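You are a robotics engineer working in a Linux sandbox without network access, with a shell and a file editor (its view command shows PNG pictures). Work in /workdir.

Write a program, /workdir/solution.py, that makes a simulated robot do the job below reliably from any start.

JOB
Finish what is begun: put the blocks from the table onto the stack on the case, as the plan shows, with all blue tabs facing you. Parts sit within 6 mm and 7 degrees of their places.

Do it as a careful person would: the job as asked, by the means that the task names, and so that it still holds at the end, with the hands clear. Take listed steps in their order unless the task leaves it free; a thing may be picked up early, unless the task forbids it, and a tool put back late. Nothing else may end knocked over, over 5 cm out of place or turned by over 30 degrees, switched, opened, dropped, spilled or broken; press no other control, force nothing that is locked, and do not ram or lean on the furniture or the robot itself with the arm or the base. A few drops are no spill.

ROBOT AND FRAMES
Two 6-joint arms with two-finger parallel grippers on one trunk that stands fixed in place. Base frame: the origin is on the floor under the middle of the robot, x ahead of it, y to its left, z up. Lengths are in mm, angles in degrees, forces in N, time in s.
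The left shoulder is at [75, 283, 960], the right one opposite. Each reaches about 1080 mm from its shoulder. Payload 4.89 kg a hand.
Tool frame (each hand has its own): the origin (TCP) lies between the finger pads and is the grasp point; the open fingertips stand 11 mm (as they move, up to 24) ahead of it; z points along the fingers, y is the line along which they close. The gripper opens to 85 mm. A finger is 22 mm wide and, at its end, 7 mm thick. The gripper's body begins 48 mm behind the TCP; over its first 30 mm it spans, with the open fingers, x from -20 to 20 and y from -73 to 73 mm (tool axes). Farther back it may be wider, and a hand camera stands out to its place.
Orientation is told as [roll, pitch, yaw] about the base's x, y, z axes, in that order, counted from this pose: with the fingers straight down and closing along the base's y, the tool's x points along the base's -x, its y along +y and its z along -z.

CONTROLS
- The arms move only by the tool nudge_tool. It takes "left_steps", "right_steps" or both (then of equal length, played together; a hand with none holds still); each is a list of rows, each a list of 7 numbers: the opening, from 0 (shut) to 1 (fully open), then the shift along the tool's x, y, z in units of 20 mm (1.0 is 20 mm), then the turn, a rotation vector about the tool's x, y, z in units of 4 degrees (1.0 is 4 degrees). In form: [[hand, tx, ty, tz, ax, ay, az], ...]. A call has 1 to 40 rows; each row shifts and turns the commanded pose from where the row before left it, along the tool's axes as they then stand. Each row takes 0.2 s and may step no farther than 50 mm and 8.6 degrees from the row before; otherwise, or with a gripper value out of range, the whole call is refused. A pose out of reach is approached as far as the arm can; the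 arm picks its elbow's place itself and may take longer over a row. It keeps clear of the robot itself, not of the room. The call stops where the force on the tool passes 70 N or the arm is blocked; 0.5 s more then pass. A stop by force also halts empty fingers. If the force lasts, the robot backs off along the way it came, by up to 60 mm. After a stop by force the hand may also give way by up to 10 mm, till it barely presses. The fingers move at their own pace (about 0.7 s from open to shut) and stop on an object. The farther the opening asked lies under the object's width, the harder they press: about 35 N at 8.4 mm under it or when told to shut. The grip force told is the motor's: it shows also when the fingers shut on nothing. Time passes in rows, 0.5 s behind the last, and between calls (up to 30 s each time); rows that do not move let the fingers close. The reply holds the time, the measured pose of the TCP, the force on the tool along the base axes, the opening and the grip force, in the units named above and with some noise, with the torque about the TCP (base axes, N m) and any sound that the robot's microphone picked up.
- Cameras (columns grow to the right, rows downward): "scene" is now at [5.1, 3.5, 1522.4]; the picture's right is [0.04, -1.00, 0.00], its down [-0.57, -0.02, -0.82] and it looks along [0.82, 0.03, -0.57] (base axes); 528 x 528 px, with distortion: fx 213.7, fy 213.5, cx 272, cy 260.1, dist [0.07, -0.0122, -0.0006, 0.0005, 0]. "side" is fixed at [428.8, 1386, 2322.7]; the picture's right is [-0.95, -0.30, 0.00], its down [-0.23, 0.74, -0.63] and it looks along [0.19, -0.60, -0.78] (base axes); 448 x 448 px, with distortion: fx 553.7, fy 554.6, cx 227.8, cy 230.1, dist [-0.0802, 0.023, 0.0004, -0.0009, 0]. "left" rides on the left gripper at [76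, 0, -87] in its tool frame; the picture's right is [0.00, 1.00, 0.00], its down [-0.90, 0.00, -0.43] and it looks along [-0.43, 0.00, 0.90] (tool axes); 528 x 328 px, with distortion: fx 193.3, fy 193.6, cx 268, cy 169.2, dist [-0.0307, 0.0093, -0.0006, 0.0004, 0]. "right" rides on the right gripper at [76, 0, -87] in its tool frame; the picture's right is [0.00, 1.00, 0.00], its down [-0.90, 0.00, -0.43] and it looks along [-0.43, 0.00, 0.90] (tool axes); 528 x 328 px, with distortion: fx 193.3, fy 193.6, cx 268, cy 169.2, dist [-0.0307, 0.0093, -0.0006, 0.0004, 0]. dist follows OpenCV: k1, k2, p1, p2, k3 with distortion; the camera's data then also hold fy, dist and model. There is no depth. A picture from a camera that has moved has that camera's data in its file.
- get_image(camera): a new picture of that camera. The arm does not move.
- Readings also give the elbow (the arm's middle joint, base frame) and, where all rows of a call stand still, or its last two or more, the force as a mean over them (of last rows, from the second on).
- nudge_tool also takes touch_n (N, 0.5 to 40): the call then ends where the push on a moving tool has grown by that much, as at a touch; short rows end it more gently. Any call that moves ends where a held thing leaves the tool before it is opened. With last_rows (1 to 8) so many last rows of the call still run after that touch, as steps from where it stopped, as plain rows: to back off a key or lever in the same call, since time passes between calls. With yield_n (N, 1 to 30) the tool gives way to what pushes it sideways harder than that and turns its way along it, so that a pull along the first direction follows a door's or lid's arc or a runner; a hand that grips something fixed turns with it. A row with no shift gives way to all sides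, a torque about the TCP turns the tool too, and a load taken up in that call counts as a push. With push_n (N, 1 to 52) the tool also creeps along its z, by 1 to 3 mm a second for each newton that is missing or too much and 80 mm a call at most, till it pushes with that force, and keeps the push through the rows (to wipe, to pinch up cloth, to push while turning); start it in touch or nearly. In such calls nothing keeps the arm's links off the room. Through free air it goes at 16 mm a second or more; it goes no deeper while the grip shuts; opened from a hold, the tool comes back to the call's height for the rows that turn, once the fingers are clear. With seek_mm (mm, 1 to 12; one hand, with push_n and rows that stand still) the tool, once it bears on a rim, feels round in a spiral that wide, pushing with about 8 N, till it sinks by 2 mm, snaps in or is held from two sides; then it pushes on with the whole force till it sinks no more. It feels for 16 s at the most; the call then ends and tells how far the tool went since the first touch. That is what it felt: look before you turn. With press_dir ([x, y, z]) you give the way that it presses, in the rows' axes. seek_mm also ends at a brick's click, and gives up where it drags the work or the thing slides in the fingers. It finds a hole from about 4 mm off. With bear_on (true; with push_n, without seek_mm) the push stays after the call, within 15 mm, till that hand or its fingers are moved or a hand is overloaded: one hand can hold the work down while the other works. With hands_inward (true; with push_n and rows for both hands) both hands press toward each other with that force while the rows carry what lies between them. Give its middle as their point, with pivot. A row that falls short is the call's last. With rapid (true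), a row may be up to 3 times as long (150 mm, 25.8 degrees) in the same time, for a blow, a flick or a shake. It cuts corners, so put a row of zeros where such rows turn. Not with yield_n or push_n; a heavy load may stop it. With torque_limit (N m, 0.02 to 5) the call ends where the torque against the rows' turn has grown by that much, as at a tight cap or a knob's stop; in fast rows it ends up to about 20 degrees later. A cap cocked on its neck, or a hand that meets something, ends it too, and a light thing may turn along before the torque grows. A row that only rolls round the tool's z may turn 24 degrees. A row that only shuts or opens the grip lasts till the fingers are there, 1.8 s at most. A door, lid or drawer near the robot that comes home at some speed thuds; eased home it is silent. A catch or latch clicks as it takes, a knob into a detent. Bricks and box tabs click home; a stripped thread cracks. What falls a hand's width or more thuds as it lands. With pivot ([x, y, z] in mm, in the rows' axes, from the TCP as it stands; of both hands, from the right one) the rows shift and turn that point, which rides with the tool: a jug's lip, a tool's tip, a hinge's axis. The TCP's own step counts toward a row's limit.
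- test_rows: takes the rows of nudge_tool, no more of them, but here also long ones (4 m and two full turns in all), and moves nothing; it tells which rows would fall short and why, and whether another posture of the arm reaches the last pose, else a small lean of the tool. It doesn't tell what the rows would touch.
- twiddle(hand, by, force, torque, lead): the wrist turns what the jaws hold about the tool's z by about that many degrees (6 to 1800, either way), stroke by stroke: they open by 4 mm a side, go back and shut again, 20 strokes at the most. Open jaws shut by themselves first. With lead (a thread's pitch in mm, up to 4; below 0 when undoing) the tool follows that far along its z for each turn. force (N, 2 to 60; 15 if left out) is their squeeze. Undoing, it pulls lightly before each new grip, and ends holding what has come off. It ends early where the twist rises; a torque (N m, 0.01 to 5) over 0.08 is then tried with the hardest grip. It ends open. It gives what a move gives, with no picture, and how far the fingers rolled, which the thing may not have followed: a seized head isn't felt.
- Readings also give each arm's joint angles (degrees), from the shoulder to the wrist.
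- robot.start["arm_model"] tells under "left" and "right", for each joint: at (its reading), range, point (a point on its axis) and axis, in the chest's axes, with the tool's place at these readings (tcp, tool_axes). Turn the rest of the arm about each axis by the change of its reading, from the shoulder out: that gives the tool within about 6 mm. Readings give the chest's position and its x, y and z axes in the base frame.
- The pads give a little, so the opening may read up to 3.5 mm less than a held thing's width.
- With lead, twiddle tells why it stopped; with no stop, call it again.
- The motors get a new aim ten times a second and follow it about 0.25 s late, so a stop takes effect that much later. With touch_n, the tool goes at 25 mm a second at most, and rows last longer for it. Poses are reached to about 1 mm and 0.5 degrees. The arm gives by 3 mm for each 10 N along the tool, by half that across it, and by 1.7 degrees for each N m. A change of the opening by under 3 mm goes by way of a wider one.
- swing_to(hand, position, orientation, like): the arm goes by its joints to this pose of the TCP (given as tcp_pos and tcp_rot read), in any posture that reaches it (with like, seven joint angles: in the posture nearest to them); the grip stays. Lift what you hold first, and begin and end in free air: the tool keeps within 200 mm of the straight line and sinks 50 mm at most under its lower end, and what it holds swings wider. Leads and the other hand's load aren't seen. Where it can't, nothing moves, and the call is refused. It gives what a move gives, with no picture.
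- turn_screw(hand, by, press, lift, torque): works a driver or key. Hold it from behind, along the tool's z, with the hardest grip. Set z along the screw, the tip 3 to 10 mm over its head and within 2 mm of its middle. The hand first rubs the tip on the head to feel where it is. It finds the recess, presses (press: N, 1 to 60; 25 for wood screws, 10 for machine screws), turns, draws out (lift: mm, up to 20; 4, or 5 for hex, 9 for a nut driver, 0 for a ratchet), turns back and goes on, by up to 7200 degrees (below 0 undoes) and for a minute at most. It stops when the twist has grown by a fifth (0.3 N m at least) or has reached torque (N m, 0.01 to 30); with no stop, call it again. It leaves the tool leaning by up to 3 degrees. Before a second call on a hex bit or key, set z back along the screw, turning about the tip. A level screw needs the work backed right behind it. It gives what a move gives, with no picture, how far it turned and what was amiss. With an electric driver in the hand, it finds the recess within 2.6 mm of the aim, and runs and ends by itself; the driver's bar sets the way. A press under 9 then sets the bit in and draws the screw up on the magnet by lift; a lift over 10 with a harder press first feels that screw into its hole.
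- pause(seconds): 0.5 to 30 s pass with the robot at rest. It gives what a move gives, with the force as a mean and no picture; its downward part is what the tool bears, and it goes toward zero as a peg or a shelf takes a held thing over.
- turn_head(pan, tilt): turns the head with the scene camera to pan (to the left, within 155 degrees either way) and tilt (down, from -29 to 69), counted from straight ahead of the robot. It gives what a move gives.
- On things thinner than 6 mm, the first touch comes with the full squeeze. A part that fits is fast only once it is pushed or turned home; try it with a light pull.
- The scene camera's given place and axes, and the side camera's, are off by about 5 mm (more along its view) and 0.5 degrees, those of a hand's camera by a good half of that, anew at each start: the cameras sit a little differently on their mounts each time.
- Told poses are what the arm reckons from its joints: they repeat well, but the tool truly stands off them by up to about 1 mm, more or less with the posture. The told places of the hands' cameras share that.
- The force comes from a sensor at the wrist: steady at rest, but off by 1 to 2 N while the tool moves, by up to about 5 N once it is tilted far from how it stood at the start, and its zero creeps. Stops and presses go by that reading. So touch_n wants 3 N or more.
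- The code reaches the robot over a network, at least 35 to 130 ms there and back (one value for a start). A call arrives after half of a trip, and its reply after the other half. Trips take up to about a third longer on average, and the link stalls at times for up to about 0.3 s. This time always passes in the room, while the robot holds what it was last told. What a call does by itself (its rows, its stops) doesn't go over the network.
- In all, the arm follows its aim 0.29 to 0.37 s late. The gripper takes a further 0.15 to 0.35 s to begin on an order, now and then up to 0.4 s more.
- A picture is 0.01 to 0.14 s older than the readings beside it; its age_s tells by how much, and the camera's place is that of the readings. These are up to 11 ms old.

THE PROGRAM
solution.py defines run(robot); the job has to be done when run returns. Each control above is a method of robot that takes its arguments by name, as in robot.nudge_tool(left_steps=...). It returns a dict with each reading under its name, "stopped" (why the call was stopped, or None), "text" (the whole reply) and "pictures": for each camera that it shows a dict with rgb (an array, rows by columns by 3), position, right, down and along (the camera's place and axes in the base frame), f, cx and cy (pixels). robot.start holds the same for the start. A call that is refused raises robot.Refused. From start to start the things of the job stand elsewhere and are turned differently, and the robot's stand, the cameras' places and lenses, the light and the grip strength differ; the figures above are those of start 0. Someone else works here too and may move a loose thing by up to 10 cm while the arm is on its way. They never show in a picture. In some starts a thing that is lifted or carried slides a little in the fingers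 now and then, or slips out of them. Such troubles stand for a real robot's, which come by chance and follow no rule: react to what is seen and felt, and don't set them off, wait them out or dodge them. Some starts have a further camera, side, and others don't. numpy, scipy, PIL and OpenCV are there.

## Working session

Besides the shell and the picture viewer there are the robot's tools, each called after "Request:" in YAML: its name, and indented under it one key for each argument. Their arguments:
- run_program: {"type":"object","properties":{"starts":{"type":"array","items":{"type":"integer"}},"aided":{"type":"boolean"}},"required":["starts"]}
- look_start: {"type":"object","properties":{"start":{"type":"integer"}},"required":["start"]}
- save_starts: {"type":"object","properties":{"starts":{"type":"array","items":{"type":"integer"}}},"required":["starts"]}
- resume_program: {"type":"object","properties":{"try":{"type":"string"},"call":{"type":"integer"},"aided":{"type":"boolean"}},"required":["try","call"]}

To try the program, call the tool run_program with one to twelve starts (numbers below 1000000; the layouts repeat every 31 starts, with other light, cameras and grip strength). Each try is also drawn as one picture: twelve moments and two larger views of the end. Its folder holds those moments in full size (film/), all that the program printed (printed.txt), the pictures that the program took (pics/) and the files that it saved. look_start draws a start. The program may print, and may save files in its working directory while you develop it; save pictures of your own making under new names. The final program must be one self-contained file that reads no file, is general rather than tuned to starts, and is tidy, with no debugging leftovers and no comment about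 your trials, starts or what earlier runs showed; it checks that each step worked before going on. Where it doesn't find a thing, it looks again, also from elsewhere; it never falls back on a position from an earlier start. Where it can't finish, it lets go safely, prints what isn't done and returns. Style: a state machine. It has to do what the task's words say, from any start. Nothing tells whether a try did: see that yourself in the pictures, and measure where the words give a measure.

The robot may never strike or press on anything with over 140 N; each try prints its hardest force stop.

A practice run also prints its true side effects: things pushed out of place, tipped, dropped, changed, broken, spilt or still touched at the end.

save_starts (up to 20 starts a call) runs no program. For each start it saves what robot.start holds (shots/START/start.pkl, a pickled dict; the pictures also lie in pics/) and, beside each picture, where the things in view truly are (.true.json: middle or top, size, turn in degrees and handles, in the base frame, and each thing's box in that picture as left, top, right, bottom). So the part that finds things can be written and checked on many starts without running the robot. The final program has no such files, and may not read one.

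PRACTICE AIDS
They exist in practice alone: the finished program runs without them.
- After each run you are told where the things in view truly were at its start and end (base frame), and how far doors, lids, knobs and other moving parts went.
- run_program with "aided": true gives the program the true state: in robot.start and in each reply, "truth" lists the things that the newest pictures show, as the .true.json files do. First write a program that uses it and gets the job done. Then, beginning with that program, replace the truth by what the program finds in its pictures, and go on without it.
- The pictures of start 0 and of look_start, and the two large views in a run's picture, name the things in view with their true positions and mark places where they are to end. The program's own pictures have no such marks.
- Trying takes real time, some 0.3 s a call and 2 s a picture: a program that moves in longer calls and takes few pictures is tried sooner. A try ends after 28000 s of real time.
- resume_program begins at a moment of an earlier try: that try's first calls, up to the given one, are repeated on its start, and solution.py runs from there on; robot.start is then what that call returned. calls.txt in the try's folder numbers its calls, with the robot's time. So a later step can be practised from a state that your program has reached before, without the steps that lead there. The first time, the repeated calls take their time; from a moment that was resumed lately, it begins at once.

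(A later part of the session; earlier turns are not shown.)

View /workdir/view/a.png

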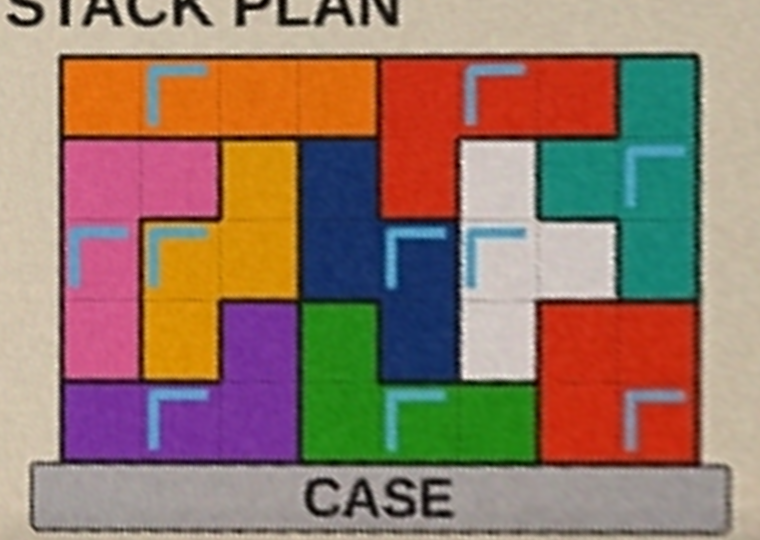

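```bash
cd /workdir; cat > dev/p1.py <<'E'
"""Finish the stack of blocks on the case, as the plan on the board shows.

A state machine (class Job) reads the plan, finds the blocks with the hand cameras,
takes each one by its tab, stands it up and lowers it into its place.  A block that
is out of reach or does not lie tab up is first laid down again.

Units are mm, degrees and N; poses are 4x4 matrices in the base frame.  A block's
frame sits in the middle of its tab's cube: x to the plan's right, y to the plan's
top, z out along the tab.  The stack's frame has the same axes and sits in the
plan's lower left cell.
"""
import itertools

import cv2
import numpy as np
from scipy import ndimage
from scipy.spatial import ConvexHull
from scipy.spatial.transform import Rotation

# The blocks: cubes on a grid, one of them with an angled rib (the tab) on its face.
PITCH = 37.5
CUBE = 36.7
PLAY = PITCH - CUBE
RIB_HEIGHT = 13.0
RIB_THICK = 4.0
RIB_OUT = 17.5
RIB_END = 17.5
CASE_HALF = np.array([190.0, 110.0])

# The hand, in the tool frame.
FULL_OPEN = 85.0
DOWN = np.diag([-1.0, 1.0, -1.0])
UP = np.array([0.0, 0.0, 1.0])


class Trouble(Exception):
    """A step did not have the result it should have."""


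# ---------------------------------------------------------------- geometry

def frame(rot=np.eye(3), pos=(0, 0, 0)):
    pose = np.eye(4)
    pose[:3, :3], pose[:3, 3] = rot, pos
    return pose


def turn(axes, *angles):
    return Rotation.from_euler(axes, np.squeeze(angles), degrees=True).as_matrix()


def inv(pose):
    return np.linalg.inv(pose)


def apply(pose, points):
    return np.asarray(points) @ pose[:3, :3].T + pose[:3, 3]


def shifted(pose, by):
    return frame(pose[:3, :3], pose[:3, 3] + by)


def unit(v):
    return v / np.maximum(np.linalg.norm(v, axis=-1, keepdims=True), 1e-9)


def to_step(pose):
    """A pose as six numbers: shift and rotation vector."""
    return np.r_[pose[:3, 3], Rotation.from_matrix(pose[:3, :3]).as_rotvec(degrees=True)]


def from_step(step):
    return frame(Rotation.from_rotvec(step[3:], degrees=True).as_matrix(), step[:3])


def apart(a, b):
    """Distance and angle between two poses."""
    step = to_step(inv(a) @ b)
    return np.linalg.norm(step[:3]), np.linalg.norm(step[3:])


def near(a, b, mm, degrees):
    distance, angle = apart(a, b)
    return distance <= mm and angle <= degrees


class Boxes:
    """Boxes in space: their middles, axes and half sizes."""

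    def __init__(self, middle=(), half=(), axes=None):
        self.middle = np.array(middle, float).reshape(-1, 3)
        self.half = np.array(half, float).reshape(-1, 3)
        self.axes = np.tile(np.eye(3), (len(self.middle), 1, 1)) if axes is None else axes

    def __len__(self):
        return len(self.middle)

    def __add__(self, other):
        return Boxes(np.r_[self.middle, other.middle], np.r_[self.half, other.half],
                     np.concatenate([self.axes, other.axes]))

    def at(self, pose):
        return Boxes(apply(pose, self.middle), self.half, pose[:3, :3] @ self.axes)

    def points(self, steps=(-1, 1)):
        local = np.array(list(itertools.product(steps, repeat=3))) * self.half[:, None]
        return (local @ self.axes.transpose(0, 2, 1) + self.middle[:, None]).reshape(-1, 3)

    def distance(self, points):
        """From each point to the nearest box."""
        local = (points - self.middle[:, None]) @ self.axes
        out = np.maximum(np.abs(local) - self.half[:, None], 0)
        return np.sqrt((out * out).sum(2).min(0, initial=1e12))

    def first_hit(self, origin, rays):
        """For each ray the first box that it meets (-1 for none) and how far away."""
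        start = (origin - self.middle)[:, None] @ self.axes
        rate = 1 / (rays @ self.axes + 1e-12)
        mid, span = -start * rate, self.half[:, None] * np.abs(rate)
        enter, leave = (mid - span).max(2), (mid + span).min(2)
        enter = np.where((enter < leave) & (enter > 0), enter, np.inf)
        enter = np.vstack([np.full(len(rays), 1e9), enter])
        return enter.argmin(0) - 1, enter.min(0)


class Block:
    """A piece of the plan, and what is known of the real block."""

    def __init__(self, colour, cells, tab):
        self.colour, self.cells, self.tab = colour, sorted(cells), tab
        self.name = f"{colour} block of column {tab[0] + 1}, row {tab[1] + 1}"
        self.cubes = np.array([[c - tab[0], r - tab[1], 0] for c, r in self.cells]) * PITCH
        self.middle = self.cubes.mean(0)
        along, across = (RIB_END - RIB_OUT) / 2, RIB_OUT - RIB_THICK / 2
        length, rise = RIB_END + RIB_OUT, (CUBE + RIB_HEIGHT) / 2
        self.body = Boxes(self.cubes, np.full(self.cubes.shape, CUBE / 2))
        self.ribs = Boxes([[along, across, rise], [-across, -along, rise]],
                          np.array([[length, RIB_THICK, RIB_HEIGHT],
                                    [RIB_THICK, length, RIB_HEIGHT]]) / 2)
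        pairs = [(a, b) for a, b in itertools.combinations(self.cubes, 2)
                 if np.linalg.norm(a - b) < 1.1 * PITCH]
        self.solid = self.ribs + Boxes([(a + b) / 2 for a, b in pairs],
                                       [(np.abs(a - b) + CUBE) / 2 for a, b in pairs])
        self.corners = self.solid.points()
        self.skin = np.r_[self.body.points((-1, 0, 1)), self.ribs.points()]
        self.slot = frame(pos=(tab[0] * PITCH, tab[1] * PITCH, 0))
        self.pose = None
        self.stacked = False

    def rests(self):
        """The rotations in which the block can lie on a level surface, tab up first."""
        hull, downs = ConvexHull(self.corners), []
        for plane in hull.equations:
            foot = self.middle - (plane[:3] @ self.middle + plane[3]) * plane[:3]
            stable = (hull.equations[:, :3] @ foot + hull.equations[:, 3]).max() < 0.5
            if stable and not any(plane[:3] @ d > 0.999 for d in downs):
                downs.append(plane[:3])
        downs.sort(key=lambda d: d[2])
        return [Rotation.align_vectors([-UP], [d])[0].as_matrix() for d in downs]

    def lying(self, rot, spot, level):
        """The pose with this rotation, the middle over the spot and the foot at the level."""
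        pos = np.r_[spot[:2], 0] - rot @ self.middle
        pos[2] = level - (self.corners @ rot[2]).min()
        return frame(rot, pos)

    def foot(self):
        return apply(self.pose, self.corners)[:, 2].min()

    def centre(self):
        return apply(self.pose, self.middle)


def fingertip(opening):
    """How far the fingertips stand ahead of the TCP; the fingers swing on 57 mm links."""
    return np.sqrt(57.0 ** 2 - (opening / 2 - 6) ** 2) - 33.0


def hand_balls(opening):
    """Balls (x, y, z, radius) that fill the fingers, the gripper and its camera."""
    tip, inner = fingertip(opening), opening / 2
    balls = [(82, 0, -98, 30), (55, 0, -120, 22), (0, 0, -88, 40), (0, 0, -125, 44),
             (0, 0, -165, 44), (0, 0, -205, 44), (0, 0, -255, 50)]
    for side in (-1, 1):
        for x in (-7.5, 0, 7.5):
            balls += [(x, side * (inner + 3.5), tip - back, 3.5) for back in (3.5, 9)]
        for x in (-4, 4):
            balls += [(x, side * (inner + 7), tip - back, 7) for back in (15, 24, 33)]
        balls += [(0, side * (inner + 12), tip - 46, 12), (0, side * (inner + 20), tip - 62, 17),
                  (0, side * 55, -78, 21), (0, side * 25, -68, 20)]
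    return np.array(balls, float)


# ---------------------------------------------------------------- the arms

class Kinematics:
    """Closed-form model of one arm, elbow up.

    Joints: pan, shoulder, elbow, wrist pitch, wrist yaw and roll."""

    def __init__(self, model, chest):
        point, axis = np.array(model["point"]), np.array(model["axis"])
        side = axis[1]
        self.base = point[0] + chest
        self.upper = np.linalg.norm(np.cross(point[3] - point[1], side))
        self.fore = np.linalg.norm(np.cross(point[4] - point[3], side))
        self.fore_aside = (point[4] - point[0]) @ side
        self.wrist_aside = (point[5] - point[0]) @ side
        self.link = abs((point[6] - point[5]) @ axis[5])
        self.hand = abs((model["tcp"] - point[5]) @ axis[6])
        limits = np.array(model["range"])[[0, 1, 3, 4, 5, 6]] + [3, -3]
        limits[0], limits[2, 0], limits[4] = (-80, 80), 14, (-70, 70)
        self.low, self.high = limits.T

    def joints(self, pose, slack=0.0):
        """The joint angles for a pose of the tool, or None if it is out of reach."""
        x, y, z = pose[:3, 3] - self.hand * pose[:3, 2] - self.base
        out = np.sqrt(max(x * x + y * y - self.wrist_aside ** 2, 1))
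        pan = np.arctan2(y, x) - np.arctan2(self.wrist_aside, out)
        bend = (out * out + z * z - self.upper ** 2 - self.fore ** 2) / (2 * self.upper * self.fore)
        elbow = np.arccos(min(max(bend, -1), 1))
        shoulder = np.arctan2(out, z) - np.arctan2(self.fore * np.sin(elbow),
                                                   self.upper + self.fore * np.cos(elbow))
        c, s = np.cos(pan), np.sin(pan)
        m = np.array([[c, s, 0], [-s, c, 0], [0, 0, 1]]) @ pose[:3, :3] @ DOWN
        q = np.degrees([pan, shoulder, elbow, shoulder + elbow - np.arctan2(m[0, 2], m[2, 2]),
                        np.arctan2(-m[1, 2], np.hypot(m[1, 0], m[1, 1])),
                        np.arctan2(m[1, 0], m[1, 1])])
        return q if ((q >= self.low - slack) & (q <= self.high + slack)).all() else None

    def forward(self, q):
        """The tool's pose, and balls that fill the forearm and the wrist."""
        shoulder, fore, pitch = np.radians([q[1], q[1] + q[2], q[3] - q[1] - q[2]])
        elbow = np.array([self.upper * np.sin(shoulder), self.fore_aside,
                          self.upper * np.cos(shoulder)])
        wrist = elbow + self.fore * np.array([np.sin(fore), 0, np.cos(fore)])
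        knuckle = np.array([wrist[0], self.wrist_aside, wrist[2]])
        link = np.array([np.cos(pitch), 0, np.sin(pitch)])
        plane = frame(turn("z", q[0]), self.base)
        rot = turn("YXZ", -np.degrees(pitch), q[4], q[5]) @ DOWN
        pose = plane @ frame(rot, knuckle + self.link * link + self.hand * rot[:, 2])
        middles = [*np.linspace(elbow, wrist, 9), wrist + 15 * unit(wrist - knuckle),
                   (wrist + knuckle) / 2, knuckle - 15 * link, knuckle + 45 * link]
        return pose, np.c_[apply(plane, middles), [65, 55] + [44] * 7 + [50, 44, 50, 44]]


class Room:
    """What a moving arm has to keep clear of: the table's level and boxes on it."""

    def __init__(self, level=-np.inf, boxes=Boxes()):
        self.level, self.boxes = level, boxes

    def clearance(self, balls):
        gap = np.minimum(self.boxes.distance(balls[:, :3]), balls[:, 2] - self.level)
        return (gap - balls[:, 3]).min()


class Arm:
    """One arm: its readings, its moves and its camera."""

    def __init__(self, robot, side, readings):
        self.robot, self.side, self.readings = robot, side, readings
        self.sign = 1 if side == "left" else -1
        self.model = Kinematics(robot.start["arm_model"][side], readings["chest position"])
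        self.asked = FULL_OPEN
        self.mount = CAMERA_MOUNT
        self.load = None
        self.grasp = None

    @property
    def pose(self):
        return frame(turn("xyz", *self.readings[self.side + "_tcp_rot"]) @ DOWN,
                     self.readings[self.side + "_tcp_pos"])

    @property
    def opening(self):
        return self.readings[self.side + "_opening"]

    @property
    def force(self):
        return np.array(self.readings[self.side + "_contact_force"])

    def look(self):
        picture = self.robot.get_image(camera=self.side)["pictures"][self.side]
        return View(picture, self.pose, self.mount, self.opening)

    def play(self, steps, **guard):
        """Run steps given in the tool's axes; tell why they were stopped, if they were."""
        rows = [[self.asked / FULL_OPEN, *map(float, s / [20, 20, 20, 4, 4, 4])] for s in steps]
        for first in range(0, len(rows), 40):
            reply = self.robot.nudge_tool(**{self.side + "_steps": rows[first:first + 40]}, **guard)
            self.readings.update(reply)
            if reply["stopped"]:
                return reply["stopped"]
        return None

    def rest(self, rows=3):
        """Stand still and return the mean force."""
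        self.play(np.zeros((rows, 6)))
        return self.force

    def grip(self, opening):
        self.asked = float(opening)
        self.rest(4)

    def follow(self, poses, **guard):
        return self.play([to_step(inv(a) @ b) for a, b in zip(poses, poses[1:])], **guard)

    def line(self, goal, pace=12.0, **guard):
        """Go straight to a pose, so many mm a row."""
        start = self.pose
        step = to_step(inv(start) @ goal)
        distance, angle = apart(start, goal)
        shares = np.linspace(0, 1, 2 + int(max(distance / pace, angle / 4)))
        return self.follow([start @ from_step(step * s) for s in shares], **guard)

    def shift(self, by, pace=12.0, **guard):
        return self.line(shifted(self.pose, by), pace, **guard)

    def settle(self, goal):
        """Take out what a move has left short of its goal."""
        for _ in range(3):
            if near(self.pose, goal, 0.4, 0.25):
                break
            self.line(goal, 4.0)

    def balls(self, q, opening, load=None):
        """Balls that fill the arm, the hand and its load (points in the tool frame)."""
        pose, arm = self.model.forward(q)
        hand = hand_balls(opening)
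        if load is not None:
            hand = np.r_[hand, np.c_[load, np.zeros(len(load))]]
        return np.r_[arm, np.c_[apply(pose, hand[:, :3]), hand[:, 3]]]

    def clearance(self, poses, room, opening, load=None):
        """The least clearance at these poses; below zero if one is out of reach."""
        joints = [self.model.joints(pose) for pose in poses]
        if any(q is None for q in joints):
            return -np.inf
        return min(room.clearance(self.balls(q, opening, load)) for q in joints)

    def sweep(self, a, b, mm, degrees):
        """Joint angles from a to b, so close that no step of the tool is longer."""
        count = 2
        while True:
            joints = np.linspace(a, b, count)
            poses = [self.model.forward(q)[0] for q in joints]
            longest = max(np.max(np.divide(apart(p, n), (mm, degrees)))
                          for p, n in zip(poses, poses[1:]))
            longest = max(longest, np.abs(joints[1] - joints[0]).max() / (1.5 * degrees))
            if longest <= 1:
                return joints
            count = int((count - 1) * longest) + 2

    def route(self, goal, room):
        """Corners of a clear way to the goal, in joint angles."""
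        start = self.pose
        load = None if self.load is None else apply(inv(self.grasp), self.load.skin)
        opening = max(self.opening, self.asked)
        nodes = [self.model.joints(start, slack=360), self.model.joints(goal)]
        if nodes[1] is None:
            raise Trouble(f"the {self.side} arm cannot reach its goal")
        margin = min([14.0] + [room.clearance(self.balls(q, opening, load)) - 2 for q in nodes])
        half = self.model.forward((nodes[0] + nodes[1]) / 2)[0]
        chord = frame(half[:3, :3], (start[:3, 3] + goal[:3, 3]) / 2)
        for pose, back, rise in itertools.product((start, goal, half, chord), (0, 50, 130),
                                                  (0, 40, 90, 150, 220, 300)):
            inward = unit((self.model.base - pose[:3, 3]) * [1, 1, 0])
            q = self.model.joints(shifted(pose, back * inward + rise * UP))
            if q is not None:
                nodes.append(q)
        marks = np.array([np.r_[self.model.forward(q)[0][:3, 3], q] for q in nodes])
        cost = np.linalg.norm(marks[:, None] - marks, axis=2) + 20
        clear = set()
        while True:
            before = dijkstra(cost, indices=1, return_predecessors=True)[1]
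            if before[0] < 0:
                raise Trouble(f"no clear way for the {self.side} arm")
            way = [0]
            while way[-1] != 1:
                way.append(before[way[-1]])
            for a, b in set(zip(way, way[1:])) - clear:
                if room.clearance(self.balls(nodes[b], opening, load)) < margin:
                    cost[b] = cost[:, b] = np.inf
                elif all(room.clearance(self.balls(q, opening, load)) >= margin
                         for q in self.sweep(nodes[a], nodes[b], 14, 6)):
                    clear.add((a, b))
                else:
                    cost[a, b] = cost[b, a] = np.inf
            if clear.issuperset(zip(way, way[1:])):
                return [nodes[i] for i in way]

    def travel(self, goal, room):
        """Go to a pose by a clear way, with a soft start and end."""
        corners = self.route(goal, room)
        pace = (40, 8) if self.load is None else (28, 7)
        joints = np.vstack([corners[0]] + [self.sweep(a, b, *pace)[1:]
                                           for a, b in zip(corners, corners[1:])])
        last = len(joints) - 1
        times = np.unique(np.r_[np.arange(last + 1), 0.35, last - 0.35])
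        joints = np.transpose([np.interp(times, np.arange(last + 1), q) for q in joints.T])
        stopped = self.follow([self.model.forward(q)[0] for q in joints])
        if stopped or not near(self.pose, goal, 8, 3):
            raise Trouble(f"the {self.side} arm did not arrive ({stopped})")
E
sed -i 's/^from scipy.spatial import ConvexHull/from scipy.sparse.csgraph import dijkstra\nfrom scipy.spatial import ConvexHull/' dev/p1.py
python3 - <<'E'
s=open('/workdir/dev/p1.py').read()
s=s.replace('''FULL_OPEN = 85.0
''','''FULL_OPEN = 85.0
CAMERA_MOUNT = np.array([[0.0, -0.9028, -0.4301, 76.0],
                         [1.0, 0.0, 0.0, 0.0],
                         [0.0, -0.4301, 0.9028, -87.0],
                         [0.0, 0.0, 0.0, 1.0]])
''')
open('/workdir/dev/p1.py','w').write(s)
E
cat > dev/truth.py <<'E'
PLAN=[('red',[(6,0),(7,0),(6,1),(7,1)],(7,0)),('green',[(3,0),(4,0),(5,0),(3,1)],(4,0)),('purple',[(0,0),(1,0),(2,0),(2,1)],(1,0)),
('yellow',[(1,1),(1,2),(2,2),(2,3)],(1,2)),('blue',[(4,1),(4,2),(3,2),(3,3)],(4,2)),('white',[(5,1),(5,2),(5,3),(6,2)],(5,2)),
('pink',[(0,1),(0,2),(0,3),(1,3)],(0,2)),('teal',[(7,2),(7,3),(7,4),(6,3)],(7,3)),('red',[(4,3),(4,4),(5,4),(6,4)],(5,4)),('orange',[(0,4),(1,4),(2,4),(3,4)],(1,4))]
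def true_blocks(things):
    out=[]
    for (c,cells,tab),t in zip(PLAN,things):
        b=Block(c,cells,tab)
        R=turn('z',t['yaw'])@turn('x',t['tilt'])
        mid=(b.corners.max(0)+b.corners.min(0))/2
        b.pose=frame(R,np.array(t['centre'])-R@mid); b.stacked=t['tilt']>80
        out.append(b)
    return out
def true_stack(blocks):
    T=blocks[1].pose@inv(blocks[1].slot)
    x=round(T[0,3]/50)*50; y=round((T[1,3]-3.5*PITCH)/50)*50+3.5*PITCH
    T[:3,3]=[x,y,820+CUBE/2]
    return T
def true_room(blocks,stack,skip=()):
    bx=Boxes([[3.5*PITCH,-CUBE/2-40,0]],[[190,40,110]]).at(stack)
    for b in blocks:
        if b not in skip: bx=bx+b.solid.at(b.pose)
    return Room(740,bx)
E
cat > dev/lay.py <<'E'
import json,glob,pickle
def layout(i):
    best=[]
    for f in glob.glob(f'/workdir/shots/{i%31}/pics/*.true.json'):
        t=[x for x in json.load(open(f))['things'] if 'block' in x['name']]
        if len(t)>len(best): best=t
    return best
if __name__=='__main__':
    for i in range(31):
        t=layout(i); print(i,len(t),''.join(x['name'][0] for x in t),end='; ')
E
python3 dev/lay.py
cat > dev/t3.py <<'E'
import sys; sys.path.insert(0,'dev')
exec(open('dev/p1.py').read()); exec(open('dev/truth.py').read())
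from lay import *
class Rb: start=pickle.load(open('shots/0/start.pkl','rb'))
rd=dict(Rb.start); arms=[Arm(Rb,s,rd) for s in ('left','right')]
for a in arms: q=a.model.joints(a.pose); print(q.round(1),apart(a.model.forward(q)[0],a.pose),vars(a.model))
def tabgrasp(f): return frame(turn('z',f)@DOWN,(3,RIB_OUT-2,CUBE/2+25))
for b in true_blocks(layout(0)): print(b.name,[tuple(r[2].round(2).tolist()) for r in b.rests()])
for i in range(31):
    if len(layout(i))<10: continue
    B=true_blocks(layout(i)); S=true_stack(B); print(i,end=': ')
    for b in B[3:]:
        room=true_room(B,S,[b])
        ok=''
        for a in arms:
            for f in (0,180):
                g=b.pose@tabgrasp(f); p=S@b.slot@tabgrasp(f)
                c1=a.clearance([g,shifted(g,40*UP)],room,20); c2=a.clearance([p,shifted(p,120*UP),shifted(p,[-50,0,0])],room,14)
                ok+='Y' if c1>8 and c2>3 else 'g' if c1>8 else 'p' if c2>3 else '-'
        print(b.colour,ok,end=' ')
    print()
E
python3 dev/t3.py
```

```text
0 10 sllzztltls; 1 10 sllzztltls; 2 10 sllzztltls; 3 10 sllzztltls; 4 10 sllzztltls; 5 10 sllzztltls; 6 10 sllzztltls; 7 10 sllzztltls; 8 10 sllzztltls; 9 10 sllzztltls; 10 10 sllzztltls; 11 10 sllzztltls; 12 10 sllzztltls; 13 10 sllzztltls; 14 10 sllzztltls; 15 10 sllzztltls; 16 10 sllzztltls; 17 10 sllzztltls; 18 10 sllzztltls; 19 10 sllzztltls; 20 10 sllzztltls; 21 10 sllzztltls; 22 10 sllzztltls; 23 10 sllzztltls; 24 10 sllzztltls; 25 10 sllzztltls; 26 10 sllzztltls; 27 10 sllzztltls; 28 10 sllzztltls; 29 10 sllzztltls; 30 10 sllzztltls; [  6.3  11.3  92.6 103.9   0.   -6.4] (np.float64(99.93376), np.float64(4.2051969170729446e-15)) {'base': array([ 60. , 420.1, 960.2]), 'upper': np.float64(424.97331956055064), 'fore': np.float64(391.98462743058934), 'fore_aside': np.float64(-6.998669999999988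), 'wrist_aside': np.float64(-133.98971999999998), 'link': np.float64(99.93375999999999), 'hand': np.float64(242.08329999999998), 'low': array([ -80.,  -92.,   14.,  -63.,  -70., -172.]), 'high': array([ 80., 109., 161., 270.,  70., 172.])}
[ 18.5  24.1  75.7  99.9  -0.  -18.6] (np.float64(99.91218000000003), np.float64(2.0754746938625467e-15)) {'base': array([  60. , -419.9,  960.2]), 'upper': np.float64(424.99685137287554), 'fore': np.float64(392.00790737320347), 'fore_aside': np.float64(7.041310000000013), 'wrist_aside': np.float64(133.97608999999997), 'link': np.float64(99.91218000000002), 'hand': np.float64(242.08574), 'low': array([ -80.,  -92.,   14.,  -63.,  -70., -172.]), 'high': array([ 80., 109., 161., 270.,  70., 172.])}
red block of column 8, row 1 [(0.0, 0.0, 1.0), (-0.0, -1.0, 0.0), (-1.0, 0.0, 0.0), (1.0, 0.0, 0.0), (0.0, 1.0, 0.0), (-0.0, -0.32, -0.95), (0.32, 0.0, -0.95), (-0.0, 0.0, -1.0)]
green block of column 5, row 1 [(0.0, 0.0, 1.0), (-0.45, -0.89, -0.0), (-1.0, 0.0, 0.0), (1.0, 0.0, 0.0), (0.0, 1.0, 0.0), (0.32, 0.0, -0.95), (-0.0, -0.32, -0.95), (-0.0, 0.0, -1.0)]
purple block of column 2, row 1 [(0.0, 0.0, 1.0), (-1.0, 0.0, 0.0), (1.0, 0.0, 0.0), (0.0, 1.0, 0.0), (0.45, -0.89, -0.0), (-0.0, -0.32, -0.95), (-0.32, 0.0, -0.95), (-0.18, 0.18, -0.97), (-0.0, 0.0, -1.0)]
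yellow block of column 2, row 3 [(0.0, 0.0, 1.0), (-0.0, -1.0, 0.0), (0.0, 1.0, 0.0), (-1.0, 0.0, 0.0), (-0.71, 0.71, 0.0), (0.71, -0.71, 0.0), (1.0, 0.0, 0.0), (-0.18, 0.18, -0.97)]
blue block of column 5, row 3 [(0.0, 0.0, 1.0), (0.0, 1.0, 0.0), (1.0, 0.0, 0.0), (0.71, 0.71, 0.0), (-1.0, 0.0, 0.0), (-0.0, -1.0, 0.0), (-0.71, -0.71, 0.0), (0.32, 0.0, -0.95), (-0.0, 0.0, -1.0)]
white block of column 6, row 3 [(0.0, 0.0, 1.0), (0.0, 1.0, 0.0), (-0.71, 0.71, 0.0), (-0.0, -1.0, 0.0), (1.0, 0.0, 0.0), (-0.71, -0.71, 0.0), (-1.0, 0.0, 0.0), (-0.18, 0.18, -0.97)]
pink block of column 1, row 3 [(0.0, 0.0, 1.0), (0.0, 1.0, 0.0), (1.0, 0.0, 0.0), (-0.89, 0.45, -0.0), (-0.0, -1.0, 0.0), (-0.34, 0.17, -0.93), (-0.0, -0.32, -0.95), (-0.18, 0.18, -0.97), (-0.0, 0.0, -1.0)]
teal block of column 8, row 4 [(0.0, 0.0, 1.0), (0.71, 0.71, 0.0), (1.0, 0.0, 0.0), (0.71, -0.71, 0.0), (-0.0, -1.0, 0.0), (-1.0, 0.0, 0.0), (0.0, 1.0, 0.0), (0.32, 0.0, -0.95), (-0.18, 0.18, -0.97), (-0.0, 0.0, -1.0)]
red block of column 6, row 5 [(0.0, 0.0, 1.0), (-0.45, 0.89, -0.0), (1.0, 0.0, 0.0), (-1.0, 0.0, 0.0), (-0.0, -1.0, 0.0), (-0.17, 0.34, -0.93), (0.32, 0.0, -0.95), (-0.18, 0.18, -0.97), (-0.0, 0.0, -1.0)]
orange block of column 2, row 5 [(0.0, 0.0, 1.0), (0.0, 1.0, 0.0), (-1.0, 0.0, 0.0), (1.0, 0.0, 0.0), (-0.0, -1.0, 0.0), (-0.12, 0.12, -0.99)]
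0: yellow YYpp blue pYpp white pppp pink YYpp teal ppYY red pppp orange pppp 
1: yellow YYpp blue pppp white YYpp pink pppp teal ppYY red pppp orange ppYY 
2: yellow pppp blue YYpp white --pp pink pppp teal --YY red --pp orange ppYY 
3: yellow pppp blue pppp white pppp pink YYpp teal ppYY red ppYY orange ppYY 
4: yellow pppp blue pppp white YYpp pink pppp teal pppp red ppYY orange pppp 
5: yellow YYpp blue pppp white YYpp pink pppp teal ppYY red pppp orange pppp 
6: yellow YYpp blue pppp white YYpp pink pppp teal ppYY red pppp orange ppYY 
7: yellow YYpp blue pppp white YYpp pink pppp teal ppYY red pppp orange ppYY 
8: yellow pppp blue pppp white YYpp pink pppp teal ppYY red pppp orange ppYY 
9: yellow YYpp blue pppp white YYpp pink pppp teal ppYY red pppp orange ppYp 
10: yellow pppp blue pppp white YYpp pink YYpp teal pppp red pppp orange pppp 
11: yellow YYpp blue pppp white YYpp pink YYpp teal pppp red ppYY orange ppYY 
12: yellow pppp blue pppp white YYpp pink pppp teal ppYY red pppp orange ppYY 
13: yellow YYpp blue YYpp white YYpp pink pppp teal pppY red pppp orange pppp 
14: yellow pppp blue pppp white YYpp pink YYpp teal ppYY red pppp orange pppp 
15: yellow YYpp blue pppp white pppp pink pppp teal ppYY red pppp orange pppp 
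16: yellow pppp blue pppp white pppp pink pppp teal pppp red ppYY orange pppp 
17: yellow YYpp blue pppp white pppp pink YYpp teal pppp red ppYY orange ppYY 
18: yellow pppp blue pppp white YYpp pink pppp teal pppp red pppp orange ppYY 
19: yellow Yppp blue pppp white YYpp pink pppp teal ppYY red pppp orange pppp 
20: yellow YYpp blue pppp white YYpp pink pppp teal ppYY red pppp orange pppp 
21: yellow YYpp blue pppp white YYpp pink pppp teal ppYY red pppp orange pYpp 
22: yellow YYpp blue pppp white YYpp pink pppp teal pppp red ppYY orange pppp 
23: yellow pppp blue pppp white YYpp pink pppp teal pppp red pppp orange ppYY 
24: yellow YYpp blue pppp white pppp pink YYpp teal ppYY red pppp orange pppp 
25: yellow pppp blue pppp white pppp pink YYpp teal ppYY red pppp orange pppp 
26: yellow pppp blue pppp white pppp pink pppp teal pppp red pppp orange ppYY 
27: yellow pppp blue YYpp white YYpp pink pppp teal ppYY red pppp orange ppYY 
28: yellow YYpp blue pppp white Yppp pink pppp teal pppp red pppp orange pppp 
29: yellow YYpp blue pppp white YYpp pink pppp teal pppp red ppYp orange pppp 
30: yellow pppp blue pppp white YYpp pink pppp teal pppp red ppYY orange pppp 
```

```bash
cd /workdir; python3 - <<'E'
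s=open('dev/p1.py').read()
a=s.index("        bend = (out * out"); b=s.index("        return q if ((q >= self.low")
s=s[:a]+'''        c, s = np.cos(pan), np.sin(pan)
        m = np.array([[c, s, 0], [-s, c, 0], [0, 0, 1]]) @ pose[:3, :3] @ DOWN
        pitch = -np.arctan2(m[0, 2], m[2, 2])
        out, z = out - self.link * np.cos(pitch), z - self.link * np.sin(pitch)
        bend = (out * out + z * z - self.upper ** 2 - self.fore ** 2) / (2 * self.upper * self.fore)
        elbow = np.arccos(min(max(bend, -1), 1))
        shoulder = np.arctan2(out, z) - np.arctan2(self.fore * np.sin(elbow),
                                                   self.upper + self.fore * np.cos(elbow))
        q = np.degrees([pan, shoulder, elbow, shoulder + elbow + pitch,
                        np.arctan2(-m[1, 2], np.hypot(m[1, 0], m[1, 1])),
                        np.arctan2(m[1, 0], m[1, 1])])
'''+s[b:]
open('dev/p1.py','w').write(s)
s=open('dev/t3.py').read()
s=s.replace(",vars(a.model))",")").replace("for b in true_blocks(layout(0)): print","#").replace("        print(b.colour,ok,end=' ')","        if 'YY' not in ok: print(b.colour,ok,b.centre().round()[:2],end=' ')")
open('dev/t3.py','w').write(s)
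E
python3 dev/t3.py
```

```text
[  6.3  -1.9 107.1 105.1   0.   -6.4] (np.float64(0.0), np.float64(1.0174188813627379e-14))
[ 18.5  10.9  93.4 104.3  -0.  -18.6] (np.float64(1.4210854715202004e-13), np.float64(1.4361615053379022e-14))
0: blue pYpp [872. 361.] red pppp [1012.  -15.] 
1: red pppp [1001. -246.] 
2: red pppp [1026. -373.] 
3: blue pppp [1007.  -49.] 
4: teal pppY [ 950. -372.] 
5: pink pYpp [894. 405.] red ppYp [ 931. -427.] 
6: red pppp [1024. -231.] 
7: blue pYpp [911. 181.] red pppp [1038. -386.] 
8: blue pppp [927. 220.] red pppp [1059. -255.] 
9: red pppp [ 949. -417.] orange ppYp [ 817. -259.] 
10: red pppp [1044. -207.] 
11: teal pppp [ 975. -186.] 
12: red ppYp [ 881. -548.] 
13: pink pYpp [885. 569.] teal pppY [ 765. -310.] red pppp [ 943. -297.] 
14: blue Yppp [932. 320.] red pppp [1004. -259.] 
15: red pppp [976.  -9.] 
16: teal pppp [1069. -195.] 
17: white Yppp [720. 379.] teal pppp [ 964. -328.] 
18: white ggpp [710. 299.] 
19: yellow Yppp [763. 264.] red pppp [1040. -391.] 
20: red pppp [1047. -227.] orange pppp [1001. -364.] 
21: red pppp [1034. -260.] orange pppp [ 649. -138.] 
22: orange pppp [1032. -423.] 
23: teal pppp [1005. -187.] 
24: orange pppp [ 634. -187.] 
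25: red pppp [ 981. -462.] 
26: teal pppp [1076. -186.] 
27: red pppp [ 990. -229.] 
28: white Yppp [722. 400.] 
29: blue pppp [944. 218.] teal pppp [1038. -507.] red ppYp [ 785. -507.] 
30: blue pYpp [930. 191.] orange pppp [ 637. -246.] 
```

```bash
cd /workdir; python3 - <<'E'
s=open('dev/p1.py').read()
s=s.replace("CASE_HALF = np.array([190.0, 110.0])\n","")
open('dev/p1.py','w').write(s)
E
cat > dev/p3.py <<'E'


# ---------------------------------------------------------------- planning

class Grasp:
    """A way to hold a block: the tool's pose in the block's frame, and the openings."""

    def __init__(self, pose, width, opening, point):
        self.pose, self.width, self.opening, self.point = pose, width, opening, np.array(point)


def tab_grasps():
    """On the rib that ends up level, so that the pads bear the weight; the camera either side."""
    point = np.array([3.0, RIB_OUT - RIB_THICK / 2, CUBE / 2 + TIP_GAP])
    return [Grasp(frame(turn("z", flip) @ DOWN, point + fingertip(RIB_THICK) * UP),
                  RIB_THICK, 18.0, point) for flip in (0, 180)]


def cube_grasps(block):
    """Across each cube that has two free opposite faces, from all round."""
    grasps = []
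    for cube, across in itertools.product(block.cubes, np.r_[np.eye(3), -np.eye(3)]):
        beside = np.linalg.norm(np.abs(block.cubes - cube) - PITCH * np.abs(across), axis=1)
        if beside.min() < 1 or (across[2] and not cube.any()):
            continue
        for angle in range(0, 360, 10):
            ahead = Rotation.from_rotvec(across * angle, degrees=True).apply(np.roll(across, 1))
            rot = np.c_[np.cross(across, ahead), across, ahead]
            grasps.append(Grasp(frame(rot, cube - (fingertip(CUBE) - 6) * ahead), CUBE, 62.0, cube))
    return grasps


def awkwardness(rot):
    """0 for a block lying tab up, 1 square on a side, 2 aslant on a side, 3 tab down."""
    if abs(rot[2, 2]) > 0.6:
        return 0 if rot[2, 2] > 0 else 3
    return 1 if np.abs(rot[2]).max() > 0.97 else 2


class World:
    """What has been seen so far, and the plans that follow from it."""

    def __init__(self, arms):
        self.arms = arms
        self.blocks = []
        self.stack = None
        self.level = None
        self.board = Boxes()
        self.spots = np.zeros((0, 2))

    def loose(self):
        return [b for b in self.blocks if not b.stacked]

    def standing(self):
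        return [b for b in self.blocks if b.stacked]

    def case(self):
        """The case under the stack, and its handle."""
        middle = max(c for b in self.blocks for c, _ in b.cells) * PITCH / 2
        half = (self.stack[2, 3] - CUBE / 2 - self.level) / 2
        return Boxes([[middle, -CUBE / 2 - half, 0], [middle, -CUBE / 2 - half, 95]],
                     [[190, half, 96], [70, half / 2, 15]]).at(self.stack)

    def room(self, *without):
        if self.stack is None:
            return Room(boxes=self.board)
        boxes = self.board + self.case()
        for block in self.blocks:
            if block.pose is not None and block not in without:
                boxes += block.solid.at(block.pose)
        return Room(self.level, boxes)

    def next_block(self):
        """The lowest block that has all of its support in place."""
        taken = {cell for b in self.standing() for cell in b.cells}
        ready = [b for b in self.loose()
                 if all(r == 0 or (c, r - 1) in taken or (c, r - 1) in b.cells for c, r in b.cells)]
        middle = np.mean([c for b in self.blocks for c, _ in b.cells])
        return min(ready, default=None, key=lambda b: (
            min(r for _, r in b.cells), abs(np.mean([c for c, _ in b.cells]) - middle)))

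    def headroom(self, block):
        """How far above its place a block is clear of those beside it."""
        rises = [r2 - r + 1 for c, r in block.cells for other in self.standing()
                 if other is not block for c2, r2 in other.cells if abs(c2 - c) == 1]
        return max(rises + [0]) * PITCH + 16

    def reaches_place(self, block, arm, grasp, room):
        tool = self.stack @ block.slot @ grasp.pose
        poses = [tool, shifted(tool, 110 * UP), shifted(tool, -BACK_OFF * tool[:3, 2])]
        return arm.clearance(poses, room, grasp.opening) > 4

    def tab_plan(self, block, pose):
        """The arm and grasp that take a block lying at this pose straight to the stack."""
        if pose[2, 2] < 0.99:
            return None
        room, bare, options = self.room(block), self.room(*self.blocks), []
        inward = np.mean([c for b in self.standing() for c, _ in b.cells]) - block.tab[0]
        for arm, grasp in itertools.product(self.arms, tab_grasps()):
            tool = pose @ grasp.pose
            gap = arm.clearance([tool, shifted(tool, LIFT * UP)], room, grasp.opening)
            if gap > 7 and self.reaches_place(block, arm, grasp, bare):
                sees_stack = grasp.pose[0, 0] * inward > 0
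                cost = np.linalg.norm(tool[:3, 3] - arm.model.base) - 5 * min(gap, 20) - 40 * sees_stack
                options.append((cost, len(options), arm, grasp))
        return min(options)[2:] if options else None

    def in_the_way(self, block, pose):
        """Whether a wrist would meet the block lying here while it sets another one."""
        room = Room(boxes=block.solid.at(pose))
        for other, arm in itertools.product(self.loose(), self.arms):
            tool = self.stack @ other.slot @ tab_grasps()[0].pose
            if other is not block and -np.inf < arm.clearance([tool], room, 18.0) < 12:
                return True
        return False

    def holds(self, block):
        """The ways to take a block by a cube, the best first: (arm, grasp, tool pose).

        The hand may come a little askew, since the block turns as the fingers close."""
        room, own, options = self.room(block), Room(boxes=block.solid.at(block.pose)), []
        skews = (0, -12, 12, -22, 22) if awkwardness(block.pose) == 0 else (0,)
        for grasp, skew in itertools.product(cube_grasps(block), skews):
            pivot = frame(pos=apply(block.pose, grasp.point))
            tool = pivot @ frame(turn("z", skew)) @ inv(pivot) @ block.pose @ grasp.pose
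            if tool[2, 2] > -0.3:
                continue
            poses = [shifted(tool, -back * tool[:3, 2]) for back in (0, HOVER / 2, HOVER)]
            for arm in self.arms:
                gap = arm.clearance(poses + [shifted(tool, LIFT * UP)], room, grasp.opening)
                if gap > 4 and arm.clearance(poses, own, grasp.opening) > 2:
                    cost = (60 * tool[2, 2] + abs(skew) - 2 * min(gap, 12)
                            + 0.2 * np.linalg.norm(grasp.point - block.middle)
                            + 0.02 * np.linalg.norm(tool[:3, 3] - arm.model.base)
                            + 0.03 * abs(arm.model.joints(tool)[5]))
                    options.append((cost, len(options), arm, grasp, tool))
        return [option[2:] for option in sorted(options)]

    def lay_plan(self, block, arm, grasp, rest, finished):
        """A free pose on the table, resting so, at which this hold can leave the block."""
        tool = block.lying(rest, (0, 0), self.level) @ grasp.pose
        balls = hand_balls(grasp.opening)
        if tool[2, 2] > -0.4 or (apply(tool, balls[:, :3])[:, 2] - balls[:, 3]).min() < self.level + 4:
            return None
        room, here = self.room(block), block.centre()[:2]
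        free = room.boxes.distance(np.c_[self.spots, np.full(len(self.spots), self.level + CUBE)])
        reach = np.min([np.linalg.norm(self.spots - a.model.base[:2], axis=1) for a in self.arms], 0)
        cost = np.linalg.norm(self.spots - here, axis=1) - 3 * np.minimum(free, 110)
        usable = (free > 70) & (reach < 830)
        usable &= np.linalg.norm(self.spots - arm.model.base[:2], axis=1) < 980
        for spot in self.spots[usable][np.argsort(cost[usable])][:40]:
            poses = [block.lying(turn("z", yaw) @ rest, spot, self.level) for yaw in range(0, 360, 30)]
            for pose in sorted(poses, key=lambda p: apart(p, block.pose)[1]):
                tool = pose @ grasp.pose
                ways = [tool, shifted(tool, LIFT * UP), shifted(tool, -HOVER * tool[:3, 2])]
                if (room.boxes.distance(apply(pose, block.skin)).min() > 25
                        and arm.clearance(ways, Room(boxes=room.boxes), grasp.opening) > 15
                        and arm.clearance(ways, room, grasp.opening) > 3
                        and not self.in_the_way(block, pose)
                        and (not finished or self.tab_plan(block, pose))):
                    return pose
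        return None

    def relay_plan(self, block):
        """How to lay a block down better: (arm, grasp, tool pose to take it, its new pose)."""
        holds, now = self.holds(block), awkwardness(block.pose)
        for aim, finished in [(0, True)] + [(aim, False) for aim in range(now)]:
            rests = [rest for rest in block.rests(margin=8) if awkwardness(rest) == aim]
            for (arm, grasp, tool), rest in itertools.product(holds, rests):
                pose = self.lay_plan(block, arm, grasp, rest, finished)
                if pose is not None:
                    return arm, grasp, tool, pose
        return None
E
python3 - <<'E'
s=open('/workdir/dev/p1.py').read()
a=s.index("    def rests(self):"); b=s.index("    def lying(self")
s=s[:a]+'''    def rests(self, margin=-1.0):
        """The rotations in which the block can lie on a level surface, tab up first.

        Its middle has to be over the outline of its support, by the margin."""
        normals = ConvexHull(self.corners).equations[:, :3]
        found = []
        for down in sorted(np.unique(normals.round(6) + 0, axis=0), key=lambda d: d[2]):
            rot = Rotation.align_vectors([-UP], [down])[0].as_matrix()
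            points = (self.corners - self.middle) @ rot.T
            support = points[points[:, 2] < points[:, 2].min() + 0.01, :2]
            if ConvexHull(support).equations[:, 2].max() < -margin:
                found.append(rot)
        return found

'''+s[b:]
s=s.replace('''UP = np.array([0.0, 0.0, 1.0])
''','''UP = np.array([0.0, 0.0, 1.0])

# Distances kept while handling a block.
TIP_GAP = 1.2
HOVER = 45.0
LIFT = 45.0
BACK_OFF = 45.0
''')
open('/workdir/dev/p1.py','w').write(s)
E
cat >> dev/truth.py <<'E'
def true_world(arms,things):
    w=World(arms); w.blocks=true_blocks(things); w.stack=true_stack(w.blocks); w.level=740.
    cx,cy=w.stack[0,3],w.stack[1,3]-131.25
    w.spots=np.array([(cx+x,cy+y) for x in range(-120,150,25) for y in range(-500,560,25)],float)
    return w
E
cat > dev/t4.py <<'E'
import sys,time; sys.path.insert(0,'dev')
exec(open('dev/p1.py').read()+open('dev/p3.py').read()); exec(open('dev/truth.py').read())
from lay import *
class Rb: start=pickle.load(open('shots/0/start.pkl','rb'))
rd=dict(Rb.start); arms=[Arm(Rb,s,rd) for s in ('left','right')]
for i in range(31):
    w=true_world(arms,layout(i))
    for b in w.loose():
        way=w.in_the_way(b,b.pose)
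        if way or not w.tab_plan(b,b.pose):
            t=time.time(); n=len(w.holds(b)); p=w.relay_plan(b)
            if p: 
                a,g,tool,pose=p
                print(i,b.colour,way,b.centre().round()[:2],n,a.side,'tilt',round(np.degrees(np.arccos(-tool[2,2]))),'skew',round(apart(tool,b.pose@g.pose)[1]),'gap',round(a.clearance([tool],Room(boxes=w.room(b).boxes),62)),'to',apply(pose,b.middle).round()[:2],round(time.time()-t,1))
            else: print(i,b.colour,'NONE',n)
order=[]
while (b:=w.next_block()): order.append((b.colour,w.headroom(b))); b.stacked=True
print(order)
E
python3 dev/t4.py
```

```text
0 red False [1012.  -15.] 2 right tilt 20 skew 12 gap 11 to [ 880. -350.] 0.5
1 red False [1001. -246.] 67 right tilt 10 skew 0 gap 63 to [ 880. -350.] 0.6
2 red False [1026. -373.] 11 right tilt 20 skew 12 gap 19 to [ 805. -700.] 0.5
3 blue False [1007.  -49.] 6 right tilt 20 skew 0 gap 23 to [ 880. -475.] 0.4
6 red False [1024. -231.] 9 right tilt 30 skew 12 gap 49 to [ 880. -425.] 0.5
7 red False [1038. -386.] 28 right tilt 10 skew 0 gap 64 to [ 880. -425.] 0.5
8 blue False [927. 220.] 12 left tilt 10 skew 0 gap 20 to [805. 325.] 0.5
8 red False [1059. -255.] 5 right tilt 30 skew 12 gap 23 to [ 730. -550.] 0.5
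9 red False [ 949. -417.] 111 right tilt 0 skew 0 gap 103 to [ 880. -400.] 0.9
10 red False [1044. -207.] 22 right tilt 20 skew 0 gap 30 to [ 855. -500.] 0.5
11 teal False [ 975. -186.] 3 right tilt 10 skew 12 gap 7 to [ 880. -300.] 0.7
13 red False [ 943. -297.] 105 right tilt 0 skew 0 gap 84 to [ 880. -425.] 0.9
14 red False [1004. -259.] 51 right tilt 10 skew 0 gap 72 to [ 880. -425.] 0.6
15 red NONE 0
15 orange True [634. -51.] 335 left tilt 0 skew 0 gap 15 to [ 680. -325.] 2.4
16 teal NONE 0
17 teal False [ 964. -328.] 52 right tilt 0 skew 0 gap 36 to [ 880. -525.] 0.7
18 yellow True [638. 116.] 92 left tilt 10 skew 0 gap 16 to [680. 450.] 1.2
19 red False [1040. -391.] 31 right tilt 20 skew 0 gap 45 to [ 880. -500.] 0.5
20 red False [1047. -227.] 19 right tilt 20 skew 0 gap 21 to [ 830. -425.] 0.4
20 orange False [1001. -364.] 96 right tilt 10 skew 0 gap 49 to [ 880. -425.] 0.9
21 red False [1034. -260.] 20 right tilt 30 skew 0 gap 44 to [ 880. -450.] 0.5
21 orange True [ 649. -138.] 202 right tilt 20 skew 0 gap 16 to [ 680. -250.] 2.2
22 blue False [940. 182.] 51 left tilt 0 skew 0 gap 43 to [805. 450.] 0.6
22 orange False [1032. -423.] 59 right tilt 30 skew 0 gap 62 to [ 880. -525.] 0.7
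23 teal False [1005. -187.] 14 right tilt 10 skew 0 gap 38 to [ 855. -225.] 0.6
24 orange True [ 634. -187.] 363 right tilt 10 skew 0 gap 16 to [ 680. -450.] 2.3
25 red False [ 981. -462.] 121 right tilt 10 skew 0 gap 117 to [ 880. -500.] 0.8
26 teal False [1076. -186.] 5 right tilt 30 skew 0 gap 12 to [ 880. -525.] 0.4
27 red False [ 990. -229.] 48 right tilt 0 skew 0 gap 27 to [ 880. -450.] 0.6
29 blue False [944. 218.] 28 left tilt 10 skew 0 gap 24 to [880. 350.] 0.5
29 teal False [1038. -507.] 42 right tilt 10 skew 0 gap 80 to [ 880. -400.] 0.6
[('blue', 53.5), ('white', 91.0), ('yellow', 91.0), ('pink', 91.0), ('teal', 53.5), ('red', 53.5), ('orange', 53.5)]
```

```bash
cd /workdir; python3 - <<'E'
s=open('dev/p3.py').read()
a=s.index("def awkwardness(rot)")
s=s[:a]+'''def high_grasps(block):
    """Leaning holds on the upper part of a block that lies tab up: on a cube's rim or a rib."""
    sites = [(cube + (CUBE / 2 - 17) * UP, across, CUBE, 64.0)
             for cube, across in free_faces(block) if not across[2]]
    sites += [([4, RIB_OUT - RIB_THICK / 2, CUBE / 2 + 2], way * np.eye(3)[1], RIB_THICK, 24.0)
              for way in (1, -1)]
    sites += [([RIB_THICK / 2 - RIB_OUT, -4, CUBE / 2 + 2], way * np.eye(3)[0], RIB_THICK, 24.0)
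              for way in (1, -1)]
    grasps = []
    for (point, across, width, opening), lean in itertools.product(sites, np.radians(range(-45, 50, 5))):
        ahead = np.sin(lean) * np.cross(across, UP) - np.cos(lean) * UP
        pos = point + FINGER_WIDTH / 2 * abs(np.sin(lean)) * UP - fingertip(width) * ahead
        grasps.append(Grasp(frame(np.c_[np.cross(across, ahead), across, ahead], pos),
                            width, opening, point))
    return grasps


'''+s[a:]
a=s.index("def cube_grasps"); b=s.index("def high_grasps")
s=s[:a]+'''def free_faces(block):
    """Each cube and direction in which fingers can close on that cube alone."""
    for cube, across in itertools.product(block.cubes, np.r_[np.eye(3), -np.eye(3)]):
        beside = np.linalg.norm(np.abs(block.cubes - cube) - PITCH * np.abs(across), axis=1)
        if beside.min() > 1 and (cube.any() or not across[2]):
            yield cube, across


def cube_grasps(block):
    """On the middle of a cube, from all round."""
    grasps = []
    for (cube, across), angle in itertools.product(free_faces(block), np.radians(range(0, 360, 10))):
        ahead = np.cos(angle) * np.roll(across, 1) + np.sin(angle) * np.roll(across, 2)
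        rot = np.c_[np.cross(across, ahead), across, ahead]
        grasps.append(Grasp(frame(rot, cube - (fingertip(CUBE) - 6) * ahead), CUBE, 62.0, cube))
    return grasps


'''+s[b:]
s=s.replace("def holds(self, block):","def holds(self, block, grasps, skews):").replace('''        skews = (0, -12, 12, -22, 22) if awkwardness(block.pose) == 0 else (0,)
        for grasp, skew in itertools.product(cube_grasps(block), skews):''','''        for grasp, skew in itertools.product(grasps, skews):''').replace("arm.clearance(poses, own, grasp.opening) > 2","arm.clearance(poses, own, grasp.opening) > 1.5")
a=s.index("    def relay_plan")
s=s[:a]+'''    def relay_plan(self, block):
        """How to lay a block down better: (arm, grasp, tool pose to take it, its new pose)."""
        now = awkwardness(block.pose)
        choices = [(cube_grasps(block), (0,))]
        if now == 0:
            choices += [(high_grasps(block), skews) for skews in ((0, -8, 8), (-16, 16), (-24, 24))]
        for grasps, skews in choices:
            holds = self.holds(block, grasps, skews)
            for aim, finished in [(0, True)] + [(aim, False) for aim in range(now)]:
                rests = [rest for rest in block.rests(margin=8) if awkwardness(rest) == aim]
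                for (arm, grasp, tool), rest in itertools.product(holds, rests):
                    pose = self.lay_plan(block, arm, grasp, rest, finished)
                    if pose is not None:
                        return arm, grasp, tool, pose
        return None
'''
open('dev/p3.py','w').write(s)
s=open('dev/p1.py').read()
s=s.replace("FULL_OPEN = 85.0\n","FULL_OPEN = 85.0\nFINGER_WIDTH = 22.0\n")
open('dev/p1.py','w').write(s)
s=open('dev/t4.py').read()
s=s.replace("n=len(w.holds(b));","n=0;").replace("n,a.side","g.width,g.opening,a.side")
open('dev/t4.py','w').write(s)
E
python3 dev/t4.py | grep -v " 62.0 "
```

```text
0 red False [1012.  -15.] 4.0 24.0 right tilt 35 skew 0 gap 38 to [ 880. -350.] 0.3
2 red False [1026. -373.] 4.0 24.0 right tilt 15 skew 0 gap 30 to [ 805. -700.] 0.3
6 red False [1024. -231.] 4.0 24.0 right tilt 20 skew 0 gap 57 to [ 880. -425.] 0.4
8 red False [1059. -255.] 36.7 64.0 right tilt 30 skew 8 gap 16 to [ 880. -325.] 0.3
11 teal False [ 975. -186.] 4.0 24.0 right tilt 15 skew 0 gap 28 to [ 880. -300.] 0.5
15 red False [976.  -9.] 4.0 24.0 left tilt 30 skew 0 gap 9 to [ 680. -325.] 0.4
16 teal False [1069. -195.] 36.7 64.0 right tilt 25 skew 0 gap 16 to [ 855. -550.] 0.3
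[('blue', 53.5), ('white', 91.0), ('yellow', 91.0), ('pink', 91.0), ('teal', 53.5), ('red', 53.5), ('orange', 53.5)]
```

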